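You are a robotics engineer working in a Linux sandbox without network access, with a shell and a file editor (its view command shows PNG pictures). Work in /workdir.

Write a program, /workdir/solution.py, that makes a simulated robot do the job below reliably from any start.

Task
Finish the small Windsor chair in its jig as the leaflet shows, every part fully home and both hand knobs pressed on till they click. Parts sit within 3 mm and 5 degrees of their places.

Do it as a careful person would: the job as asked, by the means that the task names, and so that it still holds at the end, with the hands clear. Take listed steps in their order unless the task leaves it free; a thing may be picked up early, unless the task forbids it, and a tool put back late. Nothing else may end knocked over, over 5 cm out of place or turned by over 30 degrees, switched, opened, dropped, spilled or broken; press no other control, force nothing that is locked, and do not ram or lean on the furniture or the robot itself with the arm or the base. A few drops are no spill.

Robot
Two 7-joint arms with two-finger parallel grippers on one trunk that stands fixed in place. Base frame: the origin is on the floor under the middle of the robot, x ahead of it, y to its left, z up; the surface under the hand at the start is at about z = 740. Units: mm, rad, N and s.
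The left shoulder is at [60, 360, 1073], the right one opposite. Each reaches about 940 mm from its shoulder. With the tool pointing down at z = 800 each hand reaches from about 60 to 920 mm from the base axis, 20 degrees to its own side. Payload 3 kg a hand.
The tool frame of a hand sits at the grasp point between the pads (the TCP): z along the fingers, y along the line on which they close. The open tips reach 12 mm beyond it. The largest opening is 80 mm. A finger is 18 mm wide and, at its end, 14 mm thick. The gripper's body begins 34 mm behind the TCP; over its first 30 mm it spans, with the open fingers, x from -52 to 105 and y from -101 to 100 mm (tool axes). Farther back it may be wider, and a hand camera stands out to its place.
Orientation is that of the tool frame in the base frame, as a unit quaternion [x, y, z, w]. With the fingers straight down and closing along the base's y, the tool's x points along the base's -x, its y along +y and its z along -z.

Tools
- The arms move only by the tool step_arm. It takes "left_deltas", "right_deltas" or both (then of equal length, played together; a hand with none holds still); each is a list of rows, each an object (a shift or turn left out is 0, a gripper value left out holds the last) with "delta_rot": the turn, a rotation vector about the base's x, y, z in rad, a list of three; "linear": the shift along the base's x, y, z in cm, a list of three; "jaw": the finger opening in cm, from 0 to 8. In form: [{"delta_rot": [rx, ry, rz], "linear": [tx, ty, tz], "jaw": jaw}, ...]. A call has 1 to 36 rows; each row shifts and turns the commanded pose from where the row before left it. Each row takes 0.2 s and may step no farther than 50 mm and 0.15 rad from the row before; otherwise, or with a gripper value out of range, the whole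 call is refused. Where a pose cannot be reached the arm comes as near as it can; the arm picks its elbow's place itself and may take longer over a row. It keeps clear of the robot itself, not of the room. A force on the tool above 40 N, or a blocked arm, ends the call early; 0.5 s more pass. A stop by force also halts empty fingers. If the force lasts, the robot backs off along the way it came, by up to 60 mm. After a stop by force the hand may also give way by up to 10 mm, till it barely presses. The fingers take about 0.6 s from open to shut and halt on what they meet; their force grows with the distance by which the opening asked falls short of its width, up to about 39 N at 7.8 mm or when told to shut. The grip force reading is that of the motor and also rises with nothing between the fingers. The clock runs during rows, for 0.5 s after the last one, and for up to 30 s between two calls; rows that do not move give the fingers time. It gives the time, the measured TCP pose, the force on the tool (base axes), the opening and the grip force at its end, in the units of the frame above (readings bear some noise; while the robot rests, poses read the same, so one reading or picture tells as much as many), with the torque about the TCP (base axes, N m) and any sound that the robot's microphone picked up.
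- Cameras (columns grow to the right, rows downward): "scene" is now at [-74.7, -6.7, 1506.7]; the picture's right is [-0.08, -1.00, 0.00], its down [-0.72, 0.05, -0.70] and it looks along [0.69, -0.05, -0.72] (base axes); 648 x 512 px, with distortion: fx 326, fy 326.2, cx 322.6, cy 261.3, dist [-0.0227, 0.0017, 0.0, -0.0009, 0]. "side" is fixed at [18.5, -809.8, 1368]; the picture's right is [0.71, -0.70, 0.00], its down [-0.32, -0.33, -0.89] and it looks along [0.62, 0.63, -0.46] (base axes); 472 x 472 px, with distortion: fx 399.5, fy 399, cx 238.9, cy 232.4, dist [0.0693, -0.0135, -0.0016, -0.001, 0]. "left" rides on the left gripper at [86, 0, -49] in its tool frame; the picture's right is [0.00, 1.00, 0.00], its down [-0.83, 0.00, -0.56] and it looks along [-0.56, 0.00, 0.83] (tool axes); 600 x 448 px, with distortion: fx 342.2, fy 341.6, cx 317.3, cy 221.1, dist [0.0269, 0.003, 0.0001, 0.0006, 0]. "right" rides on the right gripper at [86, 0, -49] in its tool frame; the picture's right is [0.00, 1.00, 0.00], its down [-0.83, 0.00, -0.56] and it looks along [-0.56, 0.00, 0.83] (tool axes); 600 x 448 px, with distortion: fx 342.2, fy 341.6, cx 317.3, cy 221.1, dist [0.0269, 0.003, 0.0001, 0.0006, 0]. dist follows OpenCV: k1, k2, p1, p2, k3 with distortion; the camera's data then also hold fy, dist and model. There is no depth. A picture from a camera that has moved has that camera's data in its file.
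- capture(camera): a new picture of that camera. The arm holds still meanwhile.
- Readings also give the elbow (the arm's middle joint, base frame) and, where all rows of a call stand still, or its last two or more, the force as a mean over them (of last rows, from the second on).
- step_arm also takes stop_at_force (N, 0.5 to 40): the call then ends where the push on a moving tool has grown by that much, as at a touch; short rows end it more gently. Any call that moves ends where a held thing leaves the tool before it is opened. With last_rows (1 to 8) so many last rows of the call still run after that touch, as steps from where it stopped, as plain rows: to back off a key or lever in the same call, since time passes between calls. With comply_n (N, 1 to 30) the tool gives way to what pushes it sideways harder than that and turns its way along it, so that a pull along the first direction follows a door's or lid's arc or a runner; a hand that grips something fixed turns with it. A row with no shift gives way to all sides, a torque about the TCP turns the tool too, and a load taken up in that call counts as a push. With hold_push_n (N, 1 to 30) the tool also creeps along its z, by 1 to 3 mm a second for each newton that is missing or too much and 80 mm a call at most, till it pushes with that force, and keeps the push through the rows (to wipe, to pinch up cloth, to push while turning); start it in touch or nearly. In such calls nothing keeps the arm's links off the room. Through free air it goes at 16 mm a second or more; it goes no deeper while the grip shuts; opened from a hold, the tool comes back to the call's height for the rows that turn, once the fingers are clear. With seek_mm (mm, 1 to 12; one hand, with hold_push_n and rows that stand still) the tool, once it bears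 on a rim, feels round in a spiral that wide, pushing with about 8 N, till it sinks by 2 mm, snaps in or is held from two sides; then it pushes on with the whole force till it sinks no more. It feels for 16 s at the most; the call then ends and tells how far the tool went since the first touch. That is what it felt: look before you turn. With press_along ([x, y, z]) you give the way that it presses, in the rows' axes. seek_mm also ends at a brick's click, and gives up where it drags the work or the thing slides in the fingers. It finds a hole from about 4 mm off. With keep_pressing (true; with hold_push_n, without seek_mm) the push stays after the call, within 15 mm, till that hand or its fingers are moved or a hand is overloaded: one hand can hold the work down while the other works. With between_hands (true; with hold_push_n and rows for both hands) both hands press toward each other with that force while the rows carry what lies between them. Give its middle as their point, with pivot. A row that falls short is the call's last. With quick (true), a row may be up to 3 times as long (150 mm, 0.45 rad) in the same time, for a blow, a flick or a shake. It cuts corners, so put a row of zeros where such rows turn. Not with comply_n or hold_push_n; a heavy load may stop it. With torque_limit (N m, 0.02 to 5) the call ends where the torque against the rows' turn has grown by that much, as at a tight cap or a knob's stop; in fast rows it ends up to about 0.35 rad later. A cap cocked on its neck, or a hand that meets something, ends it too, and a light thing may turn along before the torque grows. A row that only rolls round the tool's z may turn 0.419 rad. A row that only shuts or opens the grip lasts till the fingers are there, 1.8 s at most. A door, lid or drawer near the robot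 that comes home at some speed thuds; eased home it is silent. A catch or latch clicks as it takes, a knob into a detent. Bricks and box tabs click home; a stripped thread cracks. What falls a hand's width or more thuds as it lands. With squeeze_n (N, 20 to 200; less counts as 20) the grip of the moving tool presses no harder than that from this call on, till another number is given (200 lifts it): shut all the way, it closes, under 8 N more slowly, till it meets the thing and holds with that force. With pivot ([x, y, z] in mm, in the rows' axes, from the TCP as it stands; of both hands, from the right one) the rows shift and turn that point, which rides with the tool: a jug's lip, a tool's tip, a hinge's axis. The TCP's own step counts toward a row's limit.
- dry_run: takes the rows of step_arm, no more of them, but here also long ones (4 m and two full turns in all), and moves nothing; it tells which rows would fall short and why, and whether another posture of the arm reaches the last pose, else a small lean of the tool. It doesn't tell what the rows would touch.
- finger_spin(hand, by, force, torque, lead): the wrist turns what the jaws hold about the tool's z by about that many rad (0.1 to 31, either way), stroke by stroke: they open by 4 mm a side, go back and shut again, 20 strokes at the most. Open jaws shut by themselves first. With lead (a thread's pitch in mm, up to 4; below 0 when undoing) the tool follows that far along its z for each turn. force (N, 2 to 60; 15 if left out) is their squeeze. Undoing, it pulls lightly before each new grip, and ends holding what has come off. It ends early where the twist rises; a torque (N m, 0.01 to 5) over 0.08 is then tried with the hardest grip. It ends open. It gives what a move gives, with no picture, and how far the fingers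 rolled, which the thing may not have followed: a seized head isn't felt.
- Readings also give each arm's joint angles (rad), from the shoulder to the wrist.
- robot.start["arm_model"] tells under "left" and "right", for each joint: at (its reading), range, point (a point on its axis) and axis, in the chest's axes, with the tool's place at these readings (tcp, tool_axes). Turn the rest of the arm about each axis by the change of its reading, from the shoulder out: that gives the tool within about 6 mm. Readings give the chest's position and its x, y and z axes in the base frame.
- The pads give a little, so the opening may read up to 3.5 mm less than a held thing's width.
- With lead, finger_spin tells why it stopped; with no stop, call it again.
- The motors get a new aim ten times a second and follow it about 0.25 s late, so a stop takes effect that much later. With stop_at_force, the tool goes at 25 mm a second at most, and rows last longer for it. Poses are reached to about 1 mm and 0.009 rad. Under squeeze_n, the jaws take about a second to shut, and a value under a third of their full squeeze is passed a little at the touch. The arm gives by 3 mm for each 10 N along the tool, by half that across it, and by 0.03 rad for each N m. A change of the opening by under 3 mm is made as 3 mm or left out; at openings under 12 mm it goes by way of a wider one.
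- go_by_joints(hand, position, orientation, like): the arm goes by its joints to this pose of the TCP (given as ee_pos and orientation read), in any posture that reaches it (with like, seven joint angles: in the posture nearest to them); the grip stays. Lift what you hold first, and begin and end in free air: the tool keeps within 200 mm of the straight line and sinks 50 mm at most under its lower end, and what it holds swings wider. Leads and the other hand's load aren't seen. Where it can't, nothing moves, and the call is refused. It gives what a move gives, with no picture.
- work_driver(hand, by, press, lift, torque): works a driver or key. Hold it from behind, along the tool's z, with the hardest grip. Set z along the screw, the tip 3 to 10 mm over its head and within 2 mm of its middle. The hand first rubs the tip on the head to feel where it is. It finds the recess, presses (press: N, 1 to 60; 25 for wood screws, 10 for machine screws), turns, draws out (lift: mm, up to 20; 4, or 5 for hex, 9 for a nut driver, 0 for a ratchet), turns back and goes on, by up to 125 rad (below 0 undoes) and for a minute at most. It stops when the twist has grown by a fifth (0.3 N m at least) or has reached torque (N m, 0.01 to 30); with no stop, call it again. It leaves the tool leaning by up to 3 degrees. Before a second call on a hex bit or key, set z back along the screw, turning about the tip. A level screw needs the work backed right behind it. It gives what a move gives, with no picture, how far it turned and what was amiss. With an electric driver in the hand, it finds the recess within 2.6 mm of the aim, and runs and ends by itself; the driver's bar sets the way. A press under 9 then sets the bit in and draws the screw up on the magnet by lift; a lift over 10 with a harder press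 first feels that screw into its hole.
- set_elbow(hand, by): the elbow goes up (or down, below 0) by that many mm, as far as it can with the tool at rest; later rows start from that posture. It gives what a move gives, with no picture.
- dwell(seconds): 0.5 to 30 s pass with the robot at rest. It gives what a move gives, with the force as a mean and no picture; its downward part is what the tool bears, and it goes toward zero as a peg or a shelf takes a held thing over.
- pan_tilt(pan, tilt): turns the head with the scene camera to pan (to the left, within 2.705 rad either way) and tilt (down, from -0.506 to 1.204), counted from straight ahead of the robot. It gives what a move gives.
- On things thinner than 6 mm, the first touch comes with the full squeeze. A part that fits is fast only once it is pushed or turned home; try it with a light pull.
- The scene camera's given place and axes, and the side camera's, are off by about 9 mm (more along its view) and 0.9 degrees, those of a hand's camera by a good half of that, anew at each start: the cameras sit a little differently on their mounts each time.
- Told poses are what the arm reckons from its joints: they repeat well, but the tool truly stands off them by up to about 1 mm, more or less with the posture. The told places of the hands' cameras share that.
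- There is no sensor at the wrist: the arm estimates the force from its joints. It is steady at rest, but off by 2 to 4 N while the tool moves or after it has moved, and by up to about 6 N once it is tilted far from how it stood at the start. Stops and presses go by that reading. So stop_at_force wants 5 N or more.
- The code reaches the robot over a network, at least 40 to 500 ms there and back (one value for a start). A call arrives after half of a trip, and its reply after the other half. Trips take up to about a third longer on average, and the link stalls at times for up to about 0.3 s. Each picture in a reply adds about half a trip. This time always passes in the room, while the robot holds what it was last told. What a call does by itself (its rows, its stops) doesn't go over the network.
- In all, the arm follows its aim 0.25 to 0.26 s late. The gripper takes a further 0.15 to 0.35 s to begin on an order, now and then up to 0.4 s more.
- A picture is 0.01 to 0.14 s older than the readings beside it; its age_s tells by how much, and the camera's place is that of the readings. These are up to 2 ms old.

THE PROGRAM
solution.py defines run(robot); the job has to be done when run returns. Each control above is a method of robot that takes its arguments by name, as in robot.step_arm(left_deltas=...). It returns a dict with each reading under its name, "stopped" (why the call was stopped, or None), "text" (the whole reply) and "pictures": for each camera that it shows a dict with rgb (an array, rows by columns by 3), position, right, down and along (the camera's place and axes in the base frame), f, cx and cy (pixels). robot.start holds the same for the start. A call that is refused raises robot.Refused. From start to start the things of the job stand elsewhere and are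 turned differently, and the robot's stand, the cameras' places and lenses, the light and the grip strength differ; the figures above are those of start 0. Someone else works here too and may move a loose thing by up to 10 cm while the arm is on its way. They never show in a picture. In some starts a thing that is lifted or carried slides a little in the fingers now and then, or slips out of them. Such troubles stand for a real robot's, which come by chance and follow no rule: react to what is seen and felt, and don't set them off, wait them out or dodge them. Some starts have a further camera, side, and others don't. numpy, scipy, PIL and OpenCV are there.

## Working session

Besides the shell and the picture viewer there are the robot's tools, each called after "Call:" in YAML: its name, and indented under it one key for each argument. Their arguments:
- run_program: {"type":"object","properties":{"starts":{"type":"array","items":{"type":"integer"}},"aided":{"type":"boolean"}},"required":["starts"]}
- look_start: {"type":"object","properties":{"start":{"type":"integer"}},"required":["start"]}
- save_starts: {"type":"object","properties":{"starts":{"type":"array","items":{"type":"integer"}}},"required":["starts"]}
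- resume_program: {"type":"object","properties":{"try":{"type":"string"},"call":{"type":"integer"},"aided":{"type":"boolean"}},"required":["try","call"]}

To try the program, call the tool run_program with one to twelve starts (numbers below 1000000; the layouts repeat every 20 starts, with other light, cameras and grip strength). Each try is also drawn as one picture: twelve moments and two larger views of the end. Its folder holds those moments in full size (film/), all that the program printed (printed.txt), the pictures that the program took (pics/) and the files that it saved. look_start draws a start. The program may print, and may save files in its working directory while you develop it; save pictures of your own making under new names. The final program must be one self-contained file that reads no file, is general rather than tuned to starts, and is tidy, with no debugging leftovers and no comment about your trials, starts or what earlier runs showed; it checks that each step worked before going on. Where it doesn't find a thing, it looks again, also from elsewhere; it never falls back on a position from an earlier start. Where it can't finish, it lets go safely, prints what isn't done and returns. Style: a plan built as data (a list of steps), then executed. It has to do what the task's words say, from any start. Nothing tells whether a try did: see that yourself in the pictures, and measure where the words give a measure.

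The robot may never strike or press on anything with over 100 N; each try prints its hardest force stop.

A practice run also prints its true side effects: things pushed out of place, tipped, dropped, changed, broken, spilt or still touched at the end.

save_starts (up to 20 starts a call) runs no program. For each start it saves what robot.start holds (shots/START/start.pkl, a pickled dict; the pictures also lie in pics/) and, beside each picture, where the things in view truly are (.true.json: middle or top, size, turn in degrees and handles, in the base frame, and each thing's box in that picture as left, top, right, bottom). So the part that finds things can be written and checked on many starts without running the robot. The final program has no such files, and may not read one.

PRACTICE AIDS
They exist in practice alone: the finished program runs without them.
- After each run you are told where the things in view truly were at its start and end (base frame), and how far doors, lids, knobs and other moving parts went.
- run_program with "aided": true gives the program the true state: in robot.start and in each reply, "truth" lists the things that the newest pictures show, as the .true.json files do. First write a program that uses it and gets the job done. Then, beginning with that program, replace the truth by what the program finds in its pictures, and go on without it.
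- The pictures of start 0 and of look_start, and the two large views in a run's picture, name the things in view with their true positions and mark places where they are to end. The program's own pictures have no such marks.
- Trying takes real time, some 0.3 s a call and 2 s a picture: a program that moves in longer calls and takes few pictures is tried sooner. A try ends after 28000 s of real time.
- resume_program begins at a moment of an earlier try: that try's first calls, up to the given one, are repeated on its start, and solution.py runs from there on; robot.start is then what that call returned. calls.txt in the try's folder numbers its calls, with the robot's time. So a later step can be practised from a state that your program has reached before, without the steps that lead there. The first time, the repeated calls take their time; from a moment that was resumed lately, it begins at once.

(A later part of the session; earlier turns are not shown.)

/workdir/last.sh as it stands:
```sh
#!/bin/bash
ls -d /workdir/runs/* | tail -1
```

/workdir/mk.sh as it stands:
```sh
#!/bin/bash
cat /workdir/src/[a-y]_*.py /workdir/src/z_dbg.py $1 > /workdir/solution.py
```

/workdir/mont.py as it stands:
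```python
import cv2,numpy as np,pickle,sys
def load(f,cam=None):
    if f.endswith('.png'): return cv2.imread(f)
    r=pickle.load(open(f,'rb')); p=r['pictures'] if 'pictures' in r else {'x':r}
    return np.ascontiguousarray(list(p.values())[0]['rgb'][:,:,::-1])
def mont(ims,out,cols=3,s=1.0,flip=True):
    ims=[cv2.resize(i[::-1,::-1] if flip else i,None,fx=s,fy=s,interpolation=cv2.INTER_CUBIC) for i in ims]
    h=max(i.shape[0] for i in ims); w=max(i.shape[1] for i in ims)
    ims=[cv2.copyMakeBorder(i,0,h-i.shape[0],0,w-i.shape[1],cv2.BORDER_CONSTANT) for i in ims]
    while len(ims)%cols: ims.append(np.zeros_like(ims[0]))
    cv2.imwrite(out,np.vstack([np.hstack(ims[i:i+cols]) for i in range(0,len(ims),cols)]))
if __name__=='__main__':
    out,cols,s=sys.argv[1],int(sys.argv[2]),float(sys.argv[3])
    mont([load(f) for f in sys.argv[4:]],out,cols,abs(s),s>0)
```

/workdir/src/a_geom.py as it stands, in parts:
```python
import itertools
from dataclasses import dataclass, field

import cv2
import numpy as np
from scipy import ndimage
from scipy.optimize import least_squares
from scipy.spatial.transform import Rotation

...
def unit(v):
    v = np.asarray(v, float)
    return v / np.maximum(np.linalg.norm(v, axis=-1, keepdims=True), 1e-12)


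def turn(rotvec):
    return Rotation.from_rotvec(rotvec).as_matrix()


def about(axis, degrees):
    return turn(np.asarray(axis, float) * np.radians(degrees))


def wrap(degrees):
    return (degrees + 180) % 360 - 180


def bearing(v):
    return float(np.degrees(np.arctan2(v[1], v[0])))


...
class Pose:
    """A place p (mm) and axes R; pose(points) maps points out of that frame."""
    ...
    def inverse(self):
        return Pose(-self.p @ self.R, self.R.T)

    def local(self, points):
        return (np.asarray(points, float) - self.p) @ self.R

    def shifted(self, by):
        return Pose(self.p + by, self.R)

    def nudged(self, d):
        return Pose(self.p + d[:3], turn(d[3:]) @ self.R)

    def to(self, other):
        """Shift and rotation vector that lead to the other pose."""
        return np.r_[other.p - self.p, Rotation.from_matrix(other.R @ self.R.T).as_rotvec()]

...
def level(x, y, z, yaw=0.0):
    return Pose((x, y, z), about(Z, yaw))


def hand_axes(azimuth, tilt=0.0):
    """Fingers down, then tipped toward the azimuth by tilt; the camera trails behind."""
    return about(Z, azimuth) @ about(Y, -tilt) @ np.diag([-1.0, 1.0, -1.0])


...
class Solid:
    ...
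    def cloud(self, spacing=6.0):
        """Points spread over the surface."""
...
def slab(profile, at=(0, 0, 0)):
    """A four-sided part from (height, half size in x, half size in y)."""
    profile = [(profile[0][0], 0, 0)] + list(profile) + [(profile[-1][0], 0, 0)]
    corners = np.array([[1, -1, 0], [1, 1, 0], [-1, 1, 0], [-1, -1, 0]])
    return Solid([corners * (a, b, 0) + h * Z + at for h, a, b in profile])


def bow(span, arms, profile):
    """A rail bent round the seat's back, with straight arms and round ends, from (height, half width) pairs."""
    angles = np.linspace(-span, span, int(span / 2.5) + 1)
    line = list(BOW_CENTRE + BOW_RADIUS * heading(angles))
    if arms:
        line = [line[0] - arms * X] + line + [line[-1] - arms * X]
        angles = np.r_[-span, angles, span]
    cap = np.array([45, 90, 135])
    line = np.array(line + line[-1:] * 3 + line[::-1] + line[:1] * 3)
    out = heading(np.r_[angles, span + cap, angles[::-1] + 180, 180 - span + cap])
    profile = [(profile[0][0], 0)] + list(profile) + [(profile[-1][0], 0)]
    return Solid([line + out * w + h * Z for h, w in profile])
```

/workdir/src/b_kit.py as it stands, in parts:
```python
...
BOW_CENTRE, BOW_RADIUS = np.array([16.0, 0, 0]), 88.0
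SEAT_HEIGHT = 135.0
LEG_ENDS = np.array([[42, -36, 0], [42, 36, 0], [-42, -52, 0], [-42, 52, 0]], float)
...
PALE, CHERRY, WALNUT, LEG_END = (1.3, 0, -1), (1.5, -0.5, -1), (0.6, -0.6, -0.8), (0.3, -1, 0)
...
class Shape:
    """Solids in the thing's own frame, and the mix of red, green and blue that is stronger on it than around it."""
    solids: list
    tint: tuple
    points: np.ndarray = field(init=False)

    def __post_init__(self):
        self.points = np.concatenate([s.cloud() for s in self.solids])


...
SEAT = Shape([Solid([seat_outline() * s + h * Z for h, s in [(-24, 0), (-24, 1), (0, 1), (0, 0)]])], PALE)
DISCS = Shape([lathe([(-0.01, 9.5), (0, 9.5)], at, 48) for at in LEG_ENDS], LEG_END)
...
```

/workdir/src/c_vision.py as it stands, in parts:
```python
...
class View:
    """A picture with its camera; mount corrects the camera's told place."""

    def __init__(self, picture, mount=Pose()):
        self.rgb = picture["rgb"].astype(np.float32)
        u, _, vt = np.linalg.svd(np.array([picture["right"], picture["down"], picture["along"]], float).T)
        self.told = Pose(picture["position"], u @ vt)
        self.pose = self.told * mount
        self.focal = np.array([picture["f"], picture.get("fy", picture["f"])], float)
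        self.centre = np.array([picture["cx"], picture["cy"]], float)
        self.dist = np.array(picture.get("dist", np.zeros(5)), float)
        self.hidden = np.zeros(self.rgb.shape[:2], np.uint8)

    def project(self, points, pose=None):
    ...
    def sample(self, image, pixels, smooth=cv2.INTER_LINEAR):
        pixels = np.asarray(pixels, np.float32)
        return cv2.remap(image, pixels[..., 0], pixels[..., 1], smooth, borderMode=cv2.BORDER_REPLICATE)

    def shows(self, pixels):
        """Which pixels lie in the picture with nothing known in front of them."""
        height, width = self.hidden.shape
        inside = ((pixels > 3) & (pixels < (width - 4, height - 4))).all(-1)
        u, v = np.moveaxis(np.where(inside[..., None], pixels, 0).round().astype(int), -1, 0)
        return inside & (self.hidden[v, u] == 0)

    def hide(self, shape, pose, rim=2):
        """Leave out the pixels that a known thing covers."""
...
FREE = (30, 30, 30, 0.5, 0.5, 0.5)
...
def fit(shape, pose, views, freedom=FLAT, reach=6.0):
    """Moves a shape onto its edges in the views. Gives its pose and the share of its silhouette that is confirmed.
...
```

Call:
run_program:
  starts: [2]

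```text
start 2: the program ran to its end; ended at 90 s after 75 calls; force stops 1, the hardest at 40 N; side effects: none; picture: runs/009_start2/film.png
truly, at the start (base frame, mm): long spindle middle [618.0, 315.0, 835.0], turned -78.0 degrees; long spindle middle [627.0, 271.0, 835.0], turned -78.0 degrees; long spindle middle [636.0, 227.0, 835.0], turned -78.0 degrees; long spindle middle [645.0, 183.0, 835.0], turned -78.0 degrees; long spindle middle [654.0, 139.0, 835.0], turned -78.0 degrees; short spindle middle [569.0, 282.0, 789.0], turned -78.0 degrees; short spindle middle [578.0, 238.0, 789.0], turned -78.0 degrees; short spindle middle [587.0, 194.0, 789.0], turned -78.0 degrees; short spindle middle [596.0, 150.0, 789.0], turned -78.0 degrees; arm post middle [519.0, 249.0, 793.0], turned -78.0 degrees; arm post middle [538.0, 161.0, 793.0], turned -78.0 degrees; bent arm rail middle [645.0, -367.0, 758.0], turned -88.0 degrees; curved crest rail middle [462.0, -278.0, 755.0], turned 37.0 degrees; walnut leg wedge middle [424.0, 174.0, 759.0], turned -103.0 degrees; walnut leg wedge middle [416.0, 135.0, 759.0], turned -103.0 degrees; walnut leg wedge middle [407.0, 96.0, 759.0], turned -103.0 degrees
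truly, at the end (base frame, mm): long spindle middle [618.0, 315.0, 835.0], turned -78.0 degrees; long spindle middle [627.0, 271.0, 835.0], turned -78.0 degrees; long spindle middle [636.0, 227.0, 835.0], turned -78.0 degrees; long spindle middle [666.0, -50.0, 946.0], turned -100.0 degrees; long spindle middle [645.0, -107.0, 946.0], turned -90.0 degrees; short spindle middle [569.0, 282.0, 789.0], turned -78.0 degrees; short spindle middle [578.0, 238.0, 789.0], turned -78.0 degrees; short spindle middle [587.0, 194.0, 789.0], turned -78.0 degrees; short spindle middle [596.0, 150.0, 789.0], turned -78.0 degrees; arm post middle [519.0, 249.0, 793.0], turned -78.0 degrees; arm post middle [538.0, 161.0, 793.0], turned -78.0 degrees; bent arm rail middle [645.0, -367.0, 758.0], turned -88.0 degrees; curved crest rail middle [462.0, -278.0, 755.0], turned 37.0 degrees; walnut leg wedge middle [424.0, 174.0, 759.0], turned -103.0 degrees; walnut leg wedge middle [604.0, -86.0, 877.0], turned -90.0 degrees; walnut leg wedge middle [407.0, 96.0, 759.0], turned -103.0 degrees
ft t 59.6 [ 650.9 -104.5 1016.4] F [ 0.2 -2.3 -1.7] T [0.2  0.06 0.08] open 16.2 gf 0.0 None ['stops so far: 1, the hardest at 40 N']
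  obs l0b seat [ 0.35  0.14 -0.56] 0.99 part [ 2.16 -0.    0.75 -0.   -0.07 -0.  ] 0.58
found l1 [645.99 183.67 745.62] yaw -0.00 z-axis [0.02 0.03] 0.93
at left t 70.3 [646.  184.  905.4] F [ 2.7 -4.   0.1] T [0.23 0.25 0.28] open 20.2 gf 0.2 None ['stops so far: 1, the hardest at 40 N']
shut left t 71.5 [646.  184.1 905.5] F [ 2.7 -3.9  0.2] T [0.23 0.26 0.28] open 6.1 gf 35.1 None ['stops so far: 1, the hardest at 40 N']
lifted left t 72.8 [646.  184.1 930.1] F [ 2.7 -2.4 -2.1] T [ 0.2   0.14 -0.01] open 6.1 gf 34.9 None ['stops so far: 1, the hardest at 40 N']
over left t 76.5 [ 666.9  -50.6 1038.8] F [ 0.6 -3.3  0.4] T [0.07 0.05 0.05] open 6.1 gf 35.4 None ['stops so far: 1, the hardest at 40 N']
  obs l1a seat [ 0.32  0.18 -0.51] 0.98 part [-0.55  0.    0.44 -0.   -0.05  0.  ] 0.84
  foot [-0.14 -0.03  2.79]
set left t 77.5 [ 666.7  -50.4 1037.1] F [-0.5 -3.  -0.3] T [-0.03 -0.03  0.05] open 6.1 gf 35.2 None ['stops so far: 1, the hardest at 40 N']
  foot [  0.17   0.28 -17.9 ]
down left t 80.9 [ 667.   -50.3 1016.4] F [ 1.6 -0.2  0.2] T [-0.14  0.05 -0.17] open 6.1 gf 34.7 stopped in row 14 (left hand): the force on the tool changed by as much as was asked; the commanded pose now lies on the row's line, as far along as the tool got ['stops so far: 1, the hardest at 40 N', "stopped in row 14 (left hand): the force on the tool changed by as much as was asked; the commanded pose now lies on the row's line, as far along as the tool got"]
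  foot [  0.27  -0.05 -18.01]
push8 left t 82.8 [ 666.8  -50.6 1016.3] F [1.1 0.6 7.8] T [-0.03  0.12 -0.17] open 6.1 gf 35.1 None ['stops so far: 1, the hardest at 40 N']
  foot [  0.26  -0.92 -18.  ]
push16 left t 84.5 [ 666.1  -51.2 1016.3] F [ 1.   1.4 15.6] T [ 0.08 -0.03 -0.22] open 6.1 gf 34.9 None ['stops so far: 1, the hardest at 40 N']
  foot [  1.33  -1.91 -18.3 ]
push25 left t 86.3 [ 666.2  -51.8 1016. ] F [ 0.6  1.5 25.2] T [ 0.23 -0.01 -0.18] open 6.1 gf 35.6 None ['stops so far: 1, the hardest at 40 N']
ease left t 87.1 [ 666.6  -52.  1015.9] F [ 0.2 -1.3 23.8] T [ 0.34 -0.09  0.08] open 6.1 gf 35.5 None ['stops so far: 1, the hardest at 40 N']
open left t 89.0 [ 667.3  -51.7 1016.2] F [-1.2 -1.6 -0.2] T [-0.09 -0.04 -0.01] open 16.2 gf 0.1 None ['stops so far: 1, the hardest at 40 N']
  obs l1b seat [ 0.25  0.25 -0.51] 0.98 part [-2.33  0.    0.06  0.    0.06 -0.  ] 0.84
```

```bash
cd /workdir; cat $(./last.sh)/printed.txt | cut -c1-330 | head -42
```

```text
found w [415.99 135.77 744.91] yaw -9.90 z-axis [-0.06 -0.1 ] 0.69
at left t 13.9 [416.2 135.9 774.2] F [-1.3 -2.9 -1.8] T [ 0.17 -0.11  0.  ] open 21.9 gf 0.0 None []
shut left t 15.0 [416.1 135.8 774.2] F [-1.4 -3.  -1.7] T [ 0.14 -0.11  0.  ] open 13.1 gf 34.9 None []
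lifted left t 16.4 [415.5 136.2 799.2] F [ 0.2 -1.4 -2.9] T [-0.04  0.06 -0.02] open 13.1 gf 34.4 None []
over left t 20.3 [604.4 -86.4 908.3] F [ 1.8 -1.2 -0.7] T [0.13 0.23 0.08] open 13.1 gf 34.8 None []
  obs wa seat [ 0.29  0.15 -0.58] 0.76 part [ 0.29 -0.   -0.33 -0.   -0.   -0.  ] 0.24
  foot [0.1  0.08 2.81]
set left t 21.3 [604.6 -85.4 907.4] F [ 1.1 -1.7 -0.2] T [0.05 0.05 0.16] open 13.1 gf 34.3 None []
  foot [  0.1    0.18 -12.69]
down left t 23.9 [604.6 -85.3 891.9] F [ 1.3 -2.5  1.6] T [0.15 0.09 0.01] open 13.1 gf 34.6 stopped in row 10 (left hand): the force on the tool changed by as much as was asked; the commanded pose now lies on the row's line, as far along as the tool got ["stopped in row 10 (left hand): the force on the tool changed by as much a
  foot [  0.26  -0.03 -12.69]
push8 left t 25.7 [604.7 -85.5 891.9] F [-0.3 -0.9  7. ] T [0.18 0.11 0.  ] open 13.1 gf 35.0 None []
  foot [  0.31  -0.63 -12.59]
push16 left t 27.5 [604.7 -86.1 892. ] F [-2.9  1.2 15.6] T [0.23 0.17 0.  ] open 13.1 gf 34.7 None []
  foot [  0.51  -0.78 -12.69]
push25 left t 29.3 [604.9 -86.2 891.9] F [-5.5  2.6 24.2] T [0.24 0.21 0.01] open 13.1 gf 35.1 None []
ease left t 30.1 [604.9 -86.1 891.9] F [-4.8  0.9 20.1] T [0.24 0.08 0.  ] open 13.1 gf 34.3 None []
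open left t 32.0 [604.7 -86.  891.9] F [ 0.  -2.1  0.7] T [ 0.05 -0.01 -0.02] open 23.1 gf 0.2 None []
  obs wb seat [ 0.23  0.13 -0.49] 0.91 part [-0.51  0.    0.47  0.    0.29  0.  ] 0.7
found l0 [655.54 139.91 745.55] yaw 0.00 z-axis [-0.01  0.  ] 0.95
at left t 40.9 [655.5 140.1 905.1] F [-1.  -3.8  1.4] T [ 0.15 -0.17 -0.04] open 20.1 gf 0.1 None []
shut left t 42.1 [655.4 140.3 905.1] F [-1.  -4.1  1.3] T [ 0.19 -0.23  0.07] open 6.1 gf 34.8 None []
lifted left t 43.5 [655.8 139.6 931.2] F [ 1.9 -3.9 -3. ] T [ 0.38  0.19 -0.04] open 6.1 gf 34.9 None []
over left t 47.1 [ 646.7 -106.1 1045.1] F [ 1.  -1.5 10.5] T [0.23 0.17 0.15] open 6.1 gf 35.0 None []
  obs l0a seat [ 0.32  0.21 -0.56] 0.99 part [-3.65  0.   -1.15  0.    0.88 -0.  ] 0.78
  foot [ 0.94 -0.3   5.62]
set left t 50.5 [ 649.2 -104.9 1041.3] F [ 1.4 -2.  28.5] T [ 0.33  0.09 -0.05] open 6.1 gf 35.0 None []
  foot [ 2.06 -0.38  1.51]
down left t 51.5 [ 650.  -105.3 1037.2] F [ 1.2 -3.2 -0.5] T [ 0.25 -0.08  0.09] open 6.1 gf 35.0 stopped in row 3 (left hand): the force on the tool passed its limit at 40 N (the readings are from after the stop); the commanded pose is now the measured one ['stops so far: 1, the hardest at 40 N', 'stopped in row 3 (left hand): 
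  foot [  1.42  -0.   -15.07]
push8 left t 53.3 [ 650.  -104.6 1020.6] F [-0.6 -3.1  4.4] T [ 0.05 -0.08  0.22] open 6.1 gf 34.4 None ['stops so far: 1, the hardest at 40 N']
  foot [  2.98  -1.33 -15.28]
push16 left t 55.0 [ 650.6 -105.6 1020.4] F [-0.6 -2.5 16.2] T [ 0.16 -0.06  0.23] open 6.1 gf 34.9 None ['stops so far: 1, the hardest at 40 N']
  foot [  4.96  -1.86 -19.59]
push25 left t 56.8 [ 651.3 -105.8 1016.1] F [ 2.1 -3.1 21.7] T [0.29 0.19 0.04] open 6.1 gf 35.1 None ['stops so far: 1, the hardest at 40 N']
ease left t 57.6 [ 651.2 -104.8 1016.3] F [ 2.5 -2.1 19.4] T [0.29 0.07 0.11] open 6.1 gf 35.4 None ['stops so far: 1, the hardest at 40 N']
open left t 59.6 [ 650.9 -104.5 1016.4] F [ 0.2 -2.3 -1.7] T [0.2  0.06 0.08] open 16.2 gf 0.0 None ['stops so far: 1, the hardest at 40 N']
  obs l0b seat [ 0.35  0.14 -0.56] 0.99 part [ 2.16 -0.    0.75 -0.   -0.07 -0.  ] 0.58
found l1 [645.99 183.67 745.62] yaw -0.00 z-axis [0.02 0.03] 0.93
at left t 70.3 [646.  184.  905.4] F [ 2.7 -4.   0.1] T [0.23 0.25 0.28] open 20.2 gf 0.2 None ['stops so far: 1, the hardest at 40 N']
shut left t 71.5 [646.  184.1 905.5] F [ 2.7 -3.9  0.2] T [0.23 0.26 0.28] open 6.1 gf 35.1 None ['stops so far: 1, the hardest at 40 N']
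lifted left t 72.8 [646.  184.1 930.1] F [ 2.7 -2.4 -2.1] T [ 0.2   0.14 -0.01] open 6.1 gf 34.9 None ['stops so far: 1, the hardest at 40 N']
```

```bash
cd /workdir; D=$(./last.sh); python3 mont.py v/a.png 3 1 $D/l0held.pkl $D/l0own.pkl $D/l0a.pkl $D/l1held.pkl $D/l1own.pkl $D/l1a.pkl $D/wheld.pkl $D/wown.pkl $D/wa.pkl
```

```text
(no output)
```

View /workdir/v/a.png

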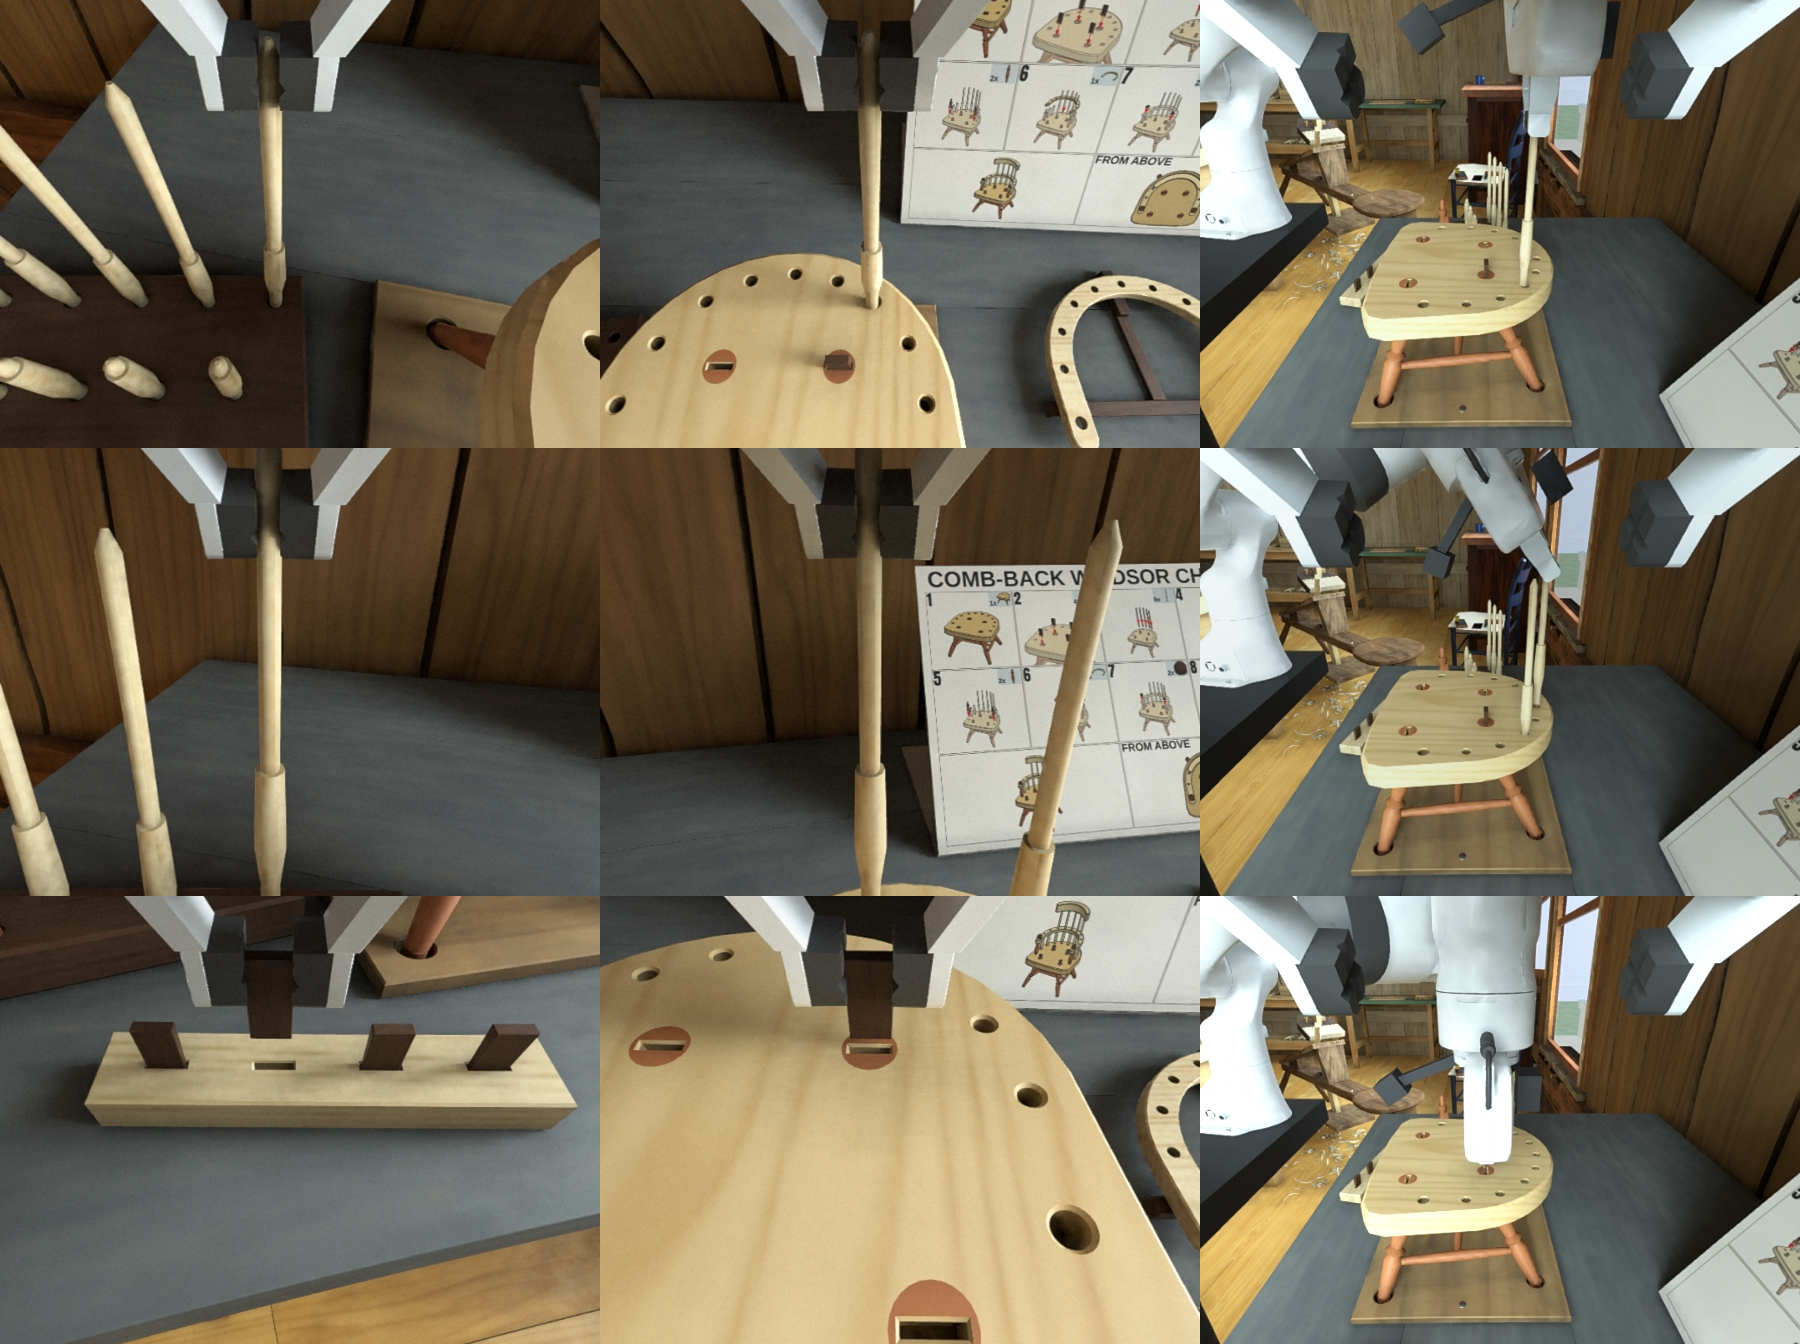

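```bash
cd /workdir
python3 - <<'E'
s=open('src/c_vision.py').read()
s=s.replace('''    """A picture with its camera; mount corrects the camera's told place."""

    def __init__(self, picture, mount=Pose()):''','''    """A picture with its camera. base is the robot's frame; mount corrects the camera's told place."""

    def __init__(self, picture, base=Pose(), mount=Pose()):''')
s=s.replace("self.pose = self.told * mount","self.pose = base * self.told * mount")
s+='''

def search(stencil, views, area, yaws, cell=2.5, count=1):
    """Where a thing's level outlines best match the views: a list of (score, pose), the best first.

    stencil holds (polygon, tint) pairs, area is (x from, x to, y from, y to)."""
    xs, ys = np.arange(area[0], area[1], cell), np.arange(area[2], area[3], cell)
    layers = {}
    for polygon, tint in stencil:
        closed = np.vstack([polygon, polygon[:1]]) if len(polygon) > 2 else np.asarray(polygon, float)
        reached = np.r_[0, np.cumsum(np.linalg.norm(np.diff(closed, axis=0), axis=1))]
        marks = np.interp(np.linspace(0, reached[-1], int(reached[-1] / 1.5) + 1, endpoint=False),
                          reached, np.arange(len(reached)))
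        index = marks.astype(int)
        along = closed[index + 1] - closed[index]
        layers.setdefault((round(float(closed[0, 2]), 1), tint), []).append(
            np.hstack([closed[index] + along * (marks % 1)[:, None], np.cross(unit(along), Z)]))
    layers = {key: np.concatenate(value) for key, value in layers.items()}
    radius = int(max(np.linalg.norm(v[:, :2], axis=1).max() for v in layers.values()) / cell) + 2
    size = [cv2.getOptimalDFTSize(len(a) + 2 * radius) for a in (ys, xs)]
    grid = np.stack(np.meshgrid(area[0] + cell * (np.arange(size[1]) - radius),
                                area[2] + cell * (np.arange(size[0]) - radius)), -1)
    fields = {key: fft.rfft2(slopes(views, grid, *key)) for key in layers}
    total = sum(len(v) for v in layers.values())
    best, best_yaw = np.full((len(ys), len(xs)), -1.0), np.zeros((len(ys), len(xs)))
    for yaw in yaws:
        spectrum = 0
        for key, marks in layers.items():
            column, row, _ = (np.round(marks[:, :3] @ about(Z, yaw).T / cell).astype(int) + radius).T
            kernel = np.zeros((2, *size), np.float32)
            for k, weights in enumerate((marks[:, 3:] @ about(Z, yaw).T).T[:2]):
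                np.add.at(kernel[k], (row, column), weights / total)
            spectrum = spectrum + (fields[key] * np.conj(fft.rfft2(kernel))).sum(0)
        score = fft.irfft2(spectrum, size)[:len(ys), :len(xs)]
        best_yaw[score > best] = yaw
        best = np.maximum(best, score)
    found = []
    for _ in range(count):
        row, column = np.unravel_index(best.argmax(), best.shape)
        found.append((float(best[row, column]), level(xs[column], ys[row], 0, best_yaw[row, column])))
        best[np.hypot(xs - xs[column], ys[:, None] - ys[row]) < 15] = -1
    return found


def slopes(views, grid, height, tint):
    """The direction in which a tint falls off, over a level grid, as a mean of the views that show each place."""
    points = np.dstack([grid, np.full(grid.shape[:2], height)])
    total, seen = 0, 0
    for view in views:
        pixels = view.project(points)
        image = cv2.GaussianBlur(np.sqrt(view.rgb) @ np.float32(unit(tint)), (0, 0), 0.7)
        flat = cv2.GaussianBlur(view.sample(image, pixels), (0, 0), 0.7)
        fall = -np.array(np.gradient(flat)[::-1])
        shown = view.shows(pixels)
        total = total + shown * fall / (np.hypot(*fall) + 0.12)
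        seen = seen + shown
    return (total / np.maximum(seen, min(len(views), 1.5))).astype(np.float32)
'''
open('src/c_vision.py','w').write(s)
s=open('src/a_geom.py').read()
s=s.replace("from scipy import ndimage\n","from scipy import fft, ndimage\n").replace("from scipy.spatial.transform","from scipy.spatial import cKDTree\nfrom scipy.spatial.transform")
s=s.replace('''def bow(span''','''def box(x, y, z):
    """A block that spans these ranges."""
    return slab([(h, (x[1] - x[0]) / 2, (y[1] - y[0]) / 2) for h in z], (np.mean(x), np.mean(y), 0))


def bow(span''')
open('src/a_geom.py','w').write(s)
E
cat > src/d_arm.py <<'E'


# ---------------------------------------------------------------- hands

CAMERA = Pose((86, 0, -49), np.array([[0, 1, 0], [-0.8264, 0, -0.5631], [-0.5631, 0, 0.8264]]).T)
BODY = np.array([[(-21, 21), (-102, 102), (-66, -34)], [(-32, 32), (-104, 104), (-112, -66)],
                 [(-53, -20), (-17, 17), (-82, -42)], [(76, 109), (-15, 15), (-82, -47)],
                 [(20, 80), (-8, 8), (-97, -62)], [(-45, 45), (-45, 45), (-295, -105)],
                 [(-28, 28), (0, 92), (-148, -108)]], float)
WRIST_RADIUS = 68.0


def hand_boxes(opening):
    """The hand as blocks in its tool frame: two finger tips, two finger roots, then the body."""
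    w = opening / 2
    return np.concatenate([[[(-9, 9), (w, w + 14), (-12, 12)], [(-9, 9), (-w - 14, -w), (-12, 12)],
                            [(-10, 10), (w + 6, w + 26), (-34, -12)], [(-10, 10), (-w - 26, -w - 6), (-34, -12)]], BODY])


def aimed(target, azimuth, elevation, distance, aside=0.0, ahead=0.0):
    """The tool pose from which the hand's camera looks down at a target."""
    R = hand_axes(azimuth, 55.7 - elevation)
    eye = np.asarray(target, float) - R @ CAMERA.R @ (aside, ahead, distance)
    return Pose(eye - R @ CAMERA.p, R)


class Trouble(Exception):
    """Something didn't go as planned."""


class Hand:
    """One arm with its gripper and camera. All poses are in the seat's frame, in which the robot stands at base."""

    def __init__(self, robot, side, readings):
        self.robot, self.side, self.readings = robot, side, readings
        self.sign = 1 if side == "left" else -1
        self.base, self.mount = Pose(), Pose()
        self.load = None

    def reading(self, name):
        return np.array(self.readings[f"{self.side}_{name}"], float)

    @property
    def pose(self):
        return self.base * Pose(self.reading("ee_pos"), Rotation.from_quat(self.reading("orientation")).as_matrix())

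    @property
    def opening(self):
        return float(self.reading("opening"))

    @property
    def force(self):
        return self.base.R @ self.reading("contact_force")

    @property
    def shoulder(self):
        return self.base((60, 360 * self.sign, 1073))

    def shape(self):
        return Shape([box(*b) for b in hand_boxes(self.opening)], PALE)

    def azimuth(self, pose):
        """The hand's heading, counted so that the wrist's end stops don't lie between any two of them."""
        middle = bearing(pose.p - self.shoulder) - 45 * self.sign
        return middle + wrap(bearing(pose.R[:, 1]) - 90 - middle)

    def wrist(self, pose):
        """Where the wrist is in this pose, and the forearm's direction, with the elbow up."""
        z, shoulder = pose.R[:, 2], self.shoulder
        flange = pose.p - 207 * z
        out = unit((flange - shoulder) * (1, 1, 0))
        across = unit(out - z * (out @ z))
        for _ in range(3):
            line = flange - 88 * across - shoulder
            length = np.clip(np.linalg.norm(line), 150, 719)
            bend = np.arccos((length ** 2 + 392.8 ** 2 - 326.6 ** 2) / (2 * length * 392.8)) + 0.2116
            forearm = turn(unit(np.cross(Z, line)) * bend) @ unit(line)
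            across = unit(forearm - z * (forearm @ z) + 0.3 * across)
        return flange - 88 * across, forearm

    def strain(self, pose):
        """How near the arm is to its limits in this pose: 0 is at ease, over 1 out of reach."""
        wrist, forearm = self.wrist(pose)
        line = wrist - self.shoulder
        length, twist = np.linalg.norm(line), self.sign * (self.azimuth(pose) - bearing(pose.p - self.shoulder))
        raised = np.cross(pose.R[:, 2], forearm) @ unit(np.cross(Z, line))
        return max(0, (length - 650) / 55, (330 - length) / 80, (twist - 75) / 32, (-165 - twist) / 32,
                   (raised + 0.1) / 0.6, (330 - self.base.local(pose.p)[0]) / 110)

    def between(self, here, there, pace=45.0):
        """Evenly spaced poses that lead from here to there."""
        a, b = self.azimuth(here), self.azimuth(there)
        first = about(Z, -a) @ here.R
        rest = Rotation.from_matrix(about(Z, -b) @ there.R @ first.T).as_rotvec()
        angle = np.hypot(np.radians(b - a), np.linalg.norm(rest)) + min(np.radians(abs(b - a)), abs(rest[2]))
        n = int(max(np.linalg.norm(there.p - here.p) / pace, angle / (0.003 * min(pace, 45)))) + 1
        return [Pose(here.p + s * (there.p - here.p), about(Z, a + s * (b - a)) @ turn(s * rest) @ first)
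                for s in np.arange(1, n + 1) / n]

    def row(self, step):
        return {"linear": list(step[:3] @ self.base.R / 10), "delta_rot": list(step[3:] @ self.base.R)}

    def call(self, control, **arguments):
        reply = getattr(self.robot, control)(**arguments)
        self.readings.update(reply)
        return reply

    def play(self, rows, **options):
        for first in range(0, len(rows), 36):
            reply = self.call("step_arm", **{f"{self.side}_deltas": rows[first:first + 36]}, **options)
            if reply["stopped"]:
                break
        return reply

    def go(self, *poses, pace=45.0, jaw=None):
        """Moves through the poses at pace mm a row and makes sure that the hand has arrived."""
        path = [self.pose]
        for there in poses:
            path += self.between(path[-1], there, pace)
        rows = [self.row(a.to(b)) for a, b in zip(path, path[1:])] + [self.row(np.zeros(6))]
        if jaw is not None:
            rows[0]["jaw"] = jaw / 10
        reply = self.play(rows)
        off = self.pose.to(path[-1])
        if reply["stopped"] or np.linalg.norm(off[:3]) > 8 or np.linalg.norm(off[3:]) > 0.08:
            raise Trouble(f"the {self.side} hand didn't arrive: {reply['stopped'] or 'out of reach'}")

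    def shift(self, by, pace=45.0, **options):
        """Shifts the hand without turning it."""
        n = int(np.linalg.norm(by) / pace) + 1
        return self.play([self.row(np.r_[by, 0, 0, 0] / n)] * n, **options)

    def settle(self, target, point=(0, 0, 0), within=0.35):
        """Shifts the hand till a point that rides with it is at the target."""
        for _ in range(3):
            off = target - self.pose(point)
            if np.linalg.norm(off * (1, 1, 0.4)) < within:
                break
            self.shift(off)

    def grip(self, opening, **options):
        return self.play([{"jaw": opening / 10}], **options)

    def look(self):
        view = View(self.call("capture", camera=self.side)["pictures"][self.side], self.base, self.mount)
        view.hide(Shape([box(*b) for b in hand_boxes(self.opening)[:4]], PALE), self.pose, 5)
        return view
E
cat > src/e_cal.py <<'E'


def calibrate(views):
    """From several pictures of the four leg ends: how the camera sits on its mount, and where the robot stands."""
    scale = np.array([5, 5, 5, 0.01, 0.01, 0.01, 20, 20, 20, 0.001, 0.001, 0.1])
    stencil = [(solid.rings[2], LEG_END) for solid in DISCS.solids]
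    found = []
    for view in views:
        _, guess = search(stencil, [view], (-45, 45, -45, 45), np.arange(-10, 11, 2), 1.5)[0]
        seat, _ = fit(DISCS, guess, [view], (10, 10, 15, 0.02, 0.02, 0.05), 8)
        seat, share = fit(DISCS, seat, [view], FREE, 3)
        if share > 0.6:
            found.append((view, view.project(seat(LEG_ENDS))))
    if len(found) < 5:
        raise Trouble("the leg ends on the seat can't be made out")
    guess = found[0][0].told * found[0][0].pose.inverse()

    def solution(q):
        return Pose().nudged(q[:6] * scale[:6]), guess.nudged(q[6:] * scale[6:])

    def errors(q):
        mount, seat = solution(q)
        return np.concatenate([(v.project(seat(LEG_ENDS), v.told * mount) - seen).ravel() / 0.5
                               for v, seen in found] + [q])
    solved = least_squares(errors, np.zeros(12), loss="soft_l1")
    if np.median(np.abs(solved.fun)) > 1.5:
        raise Trouble("the pictures of the seat don't agree")
    mount, seat = solution(solved.x)
    return mount, seat.inverse()
E
python3 - <<'E'
s=open('/workdir/src/b_kit.py').read()
s=s.replace('''    points: np.ndarray = field(init=False)

    def __post_init__(self):
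        self.points = np.concatenate([s.cloud() for s in self.solids])
''','''
    @cached_property
    def points(self):
        return np.concatenate([s.cloud() for s in self.solids])
''').replace("SEAT_HEIGHT = 135.0","BENCH = -135.0")
open('/workdir/src/b_kit.py','w').write(s)
s=open('/workdir/src/a_geom.py').read()
s=s.replace("from dataclasses import dataclass, field\n","from dataclasses import dataclass, field\nfrom functools import cached_property\n")
open('/workdir/src/a_geom.py','w').write(s)
E
cat > src/z_dbg.py <<'E'


import pickle
np.set_printoptions(suppress=True, linewidth=200, precision=2)
def ps(p): return '%s yaw %.2f z-axis %s' % (np.round(p.p, 2), p.yaw, np.round(np.degrees(p.R[:2, 2]), 2))
def st(h, tag=''):
    r = h.readings
    print(tag, h.side, 't', r['t'], h.pose.p, 'F', h.force, 'T', h.reading('wrist_torque'), 'open', h.opening, (r.get('stopped') or '')[:110],
          [l for l in r['text'].split('\n') if not l.startswith(('t:', 'left_', 'right_', 'chest', 'head', 'left joints', 'right joints', 'truth', 'stop'))])
def keep(v, name):
    pickle.dump(dict(v.__dict__, rgb=v.rgb.astype(np.uint8), pose=(v.pose.p, v.pose.R), told=(v.told.p, v.told.R)), open(name + '.pkl', 'wb')); return v
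def truth(h, name):
    return [(np.round(h.base(t['centre']), 1).tolist(), t['yaw'], t['tilt']) for t in h.readings.get('truth', []) if name in t['name']]
E
cat >> dev.py <<'E'
def lv(f):
    d=pickle.load(open(f,'rb')); v=View.__new__(View); v.__dict__.update(d); v.rgb=v.rgb.astype(np.float32); v.pose=Pose(*d['pose']); v.told=Pose(*d['told']); return v
def ortho(v,z,area,res):
    P=np.stack(np.broadcast_arrays(np.arange(area[1],area[0],-res)[:,None],np.arange(area[3],area[2],-res)[None],z),-1)
    uv=v.project(P); return (v.sample(v.rgb,uv)*v.shows(uv)[...,None]).astype(np.uint8)[:,:,::-1].copy()
E
sed -i "s/^    r=pickle.load(open(f,'rb')); p=r\['pictures'\]/    r=pickle.load(open(f,'rb')); p=r['pictures']/" mont.py
cat > x4.py <<'E'
def run(robot):
    rd=dict(robot.start); L=Hand(robot,'left',rd); R=Hand(robot,'right',rd)
    park=lambda h: h.base*Pose((450,450*h.sign,1150),hand_axes(0))
    L.go(park(L)); R.go(park(R))
    pic=robot.capture(camera='scene')['pictures']['scene']; v=View(pic)
    sc,seat=search([(SEAT.solids[0].rings[2]+875*Z,PALE)]+[(s.rings[2]+875*Z,LEG_END) for s in DISCS.solids],[v],(300,850,-350,250),np.arange(-30,31,3))[0]
    print(sc,ps(seat)); L.base=R.base=seat.shifted(875*Z).inverse()
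    for h in (L,R):
        V=[]
        for i,(az,el,d,a,b) in enumerate([(0,56,230,0,0),(0,56,260,100,0),(0,56,260,-100,0),(-20,85,210,0,30),(-70,75,200,0,0),(-130,60,220,0,0),(-80,42,230,0,0),(-20,35,230,0,0),(30,50,220,0,0)]):
            T=aimed((0,0,0),az*h.sign,el,d,a,b); s=h.strain(T)
            if s>1: print('skip',i,round(s,2)); continue
            h.go(T); V.append(keep(h.look(),f'c{h.side}{i}'))
        h.mount,h.base=calibrate(V); print(h.side,len(V),ps(h.base.inverse()))
        for i,(tg,az,el,d) in enumerate([((-110,60),-20,75,400),((40,260),0,75,460),((0,260),-70,65,440)]):
            T=aimed((tg[0],tg[1]*h.sign,BENCH),az*h.sign,el,d); s=h.strain(T)
            if s>1: print('skip s',i,round(s,2)); continue
            h.go(T); keep(h.look(),f's{h.side}{i}')
        h.go(park(h))
    keep(View(pic,L.base),'scene')
E
./mk.sh x4.py
```

```text
(no output)
```

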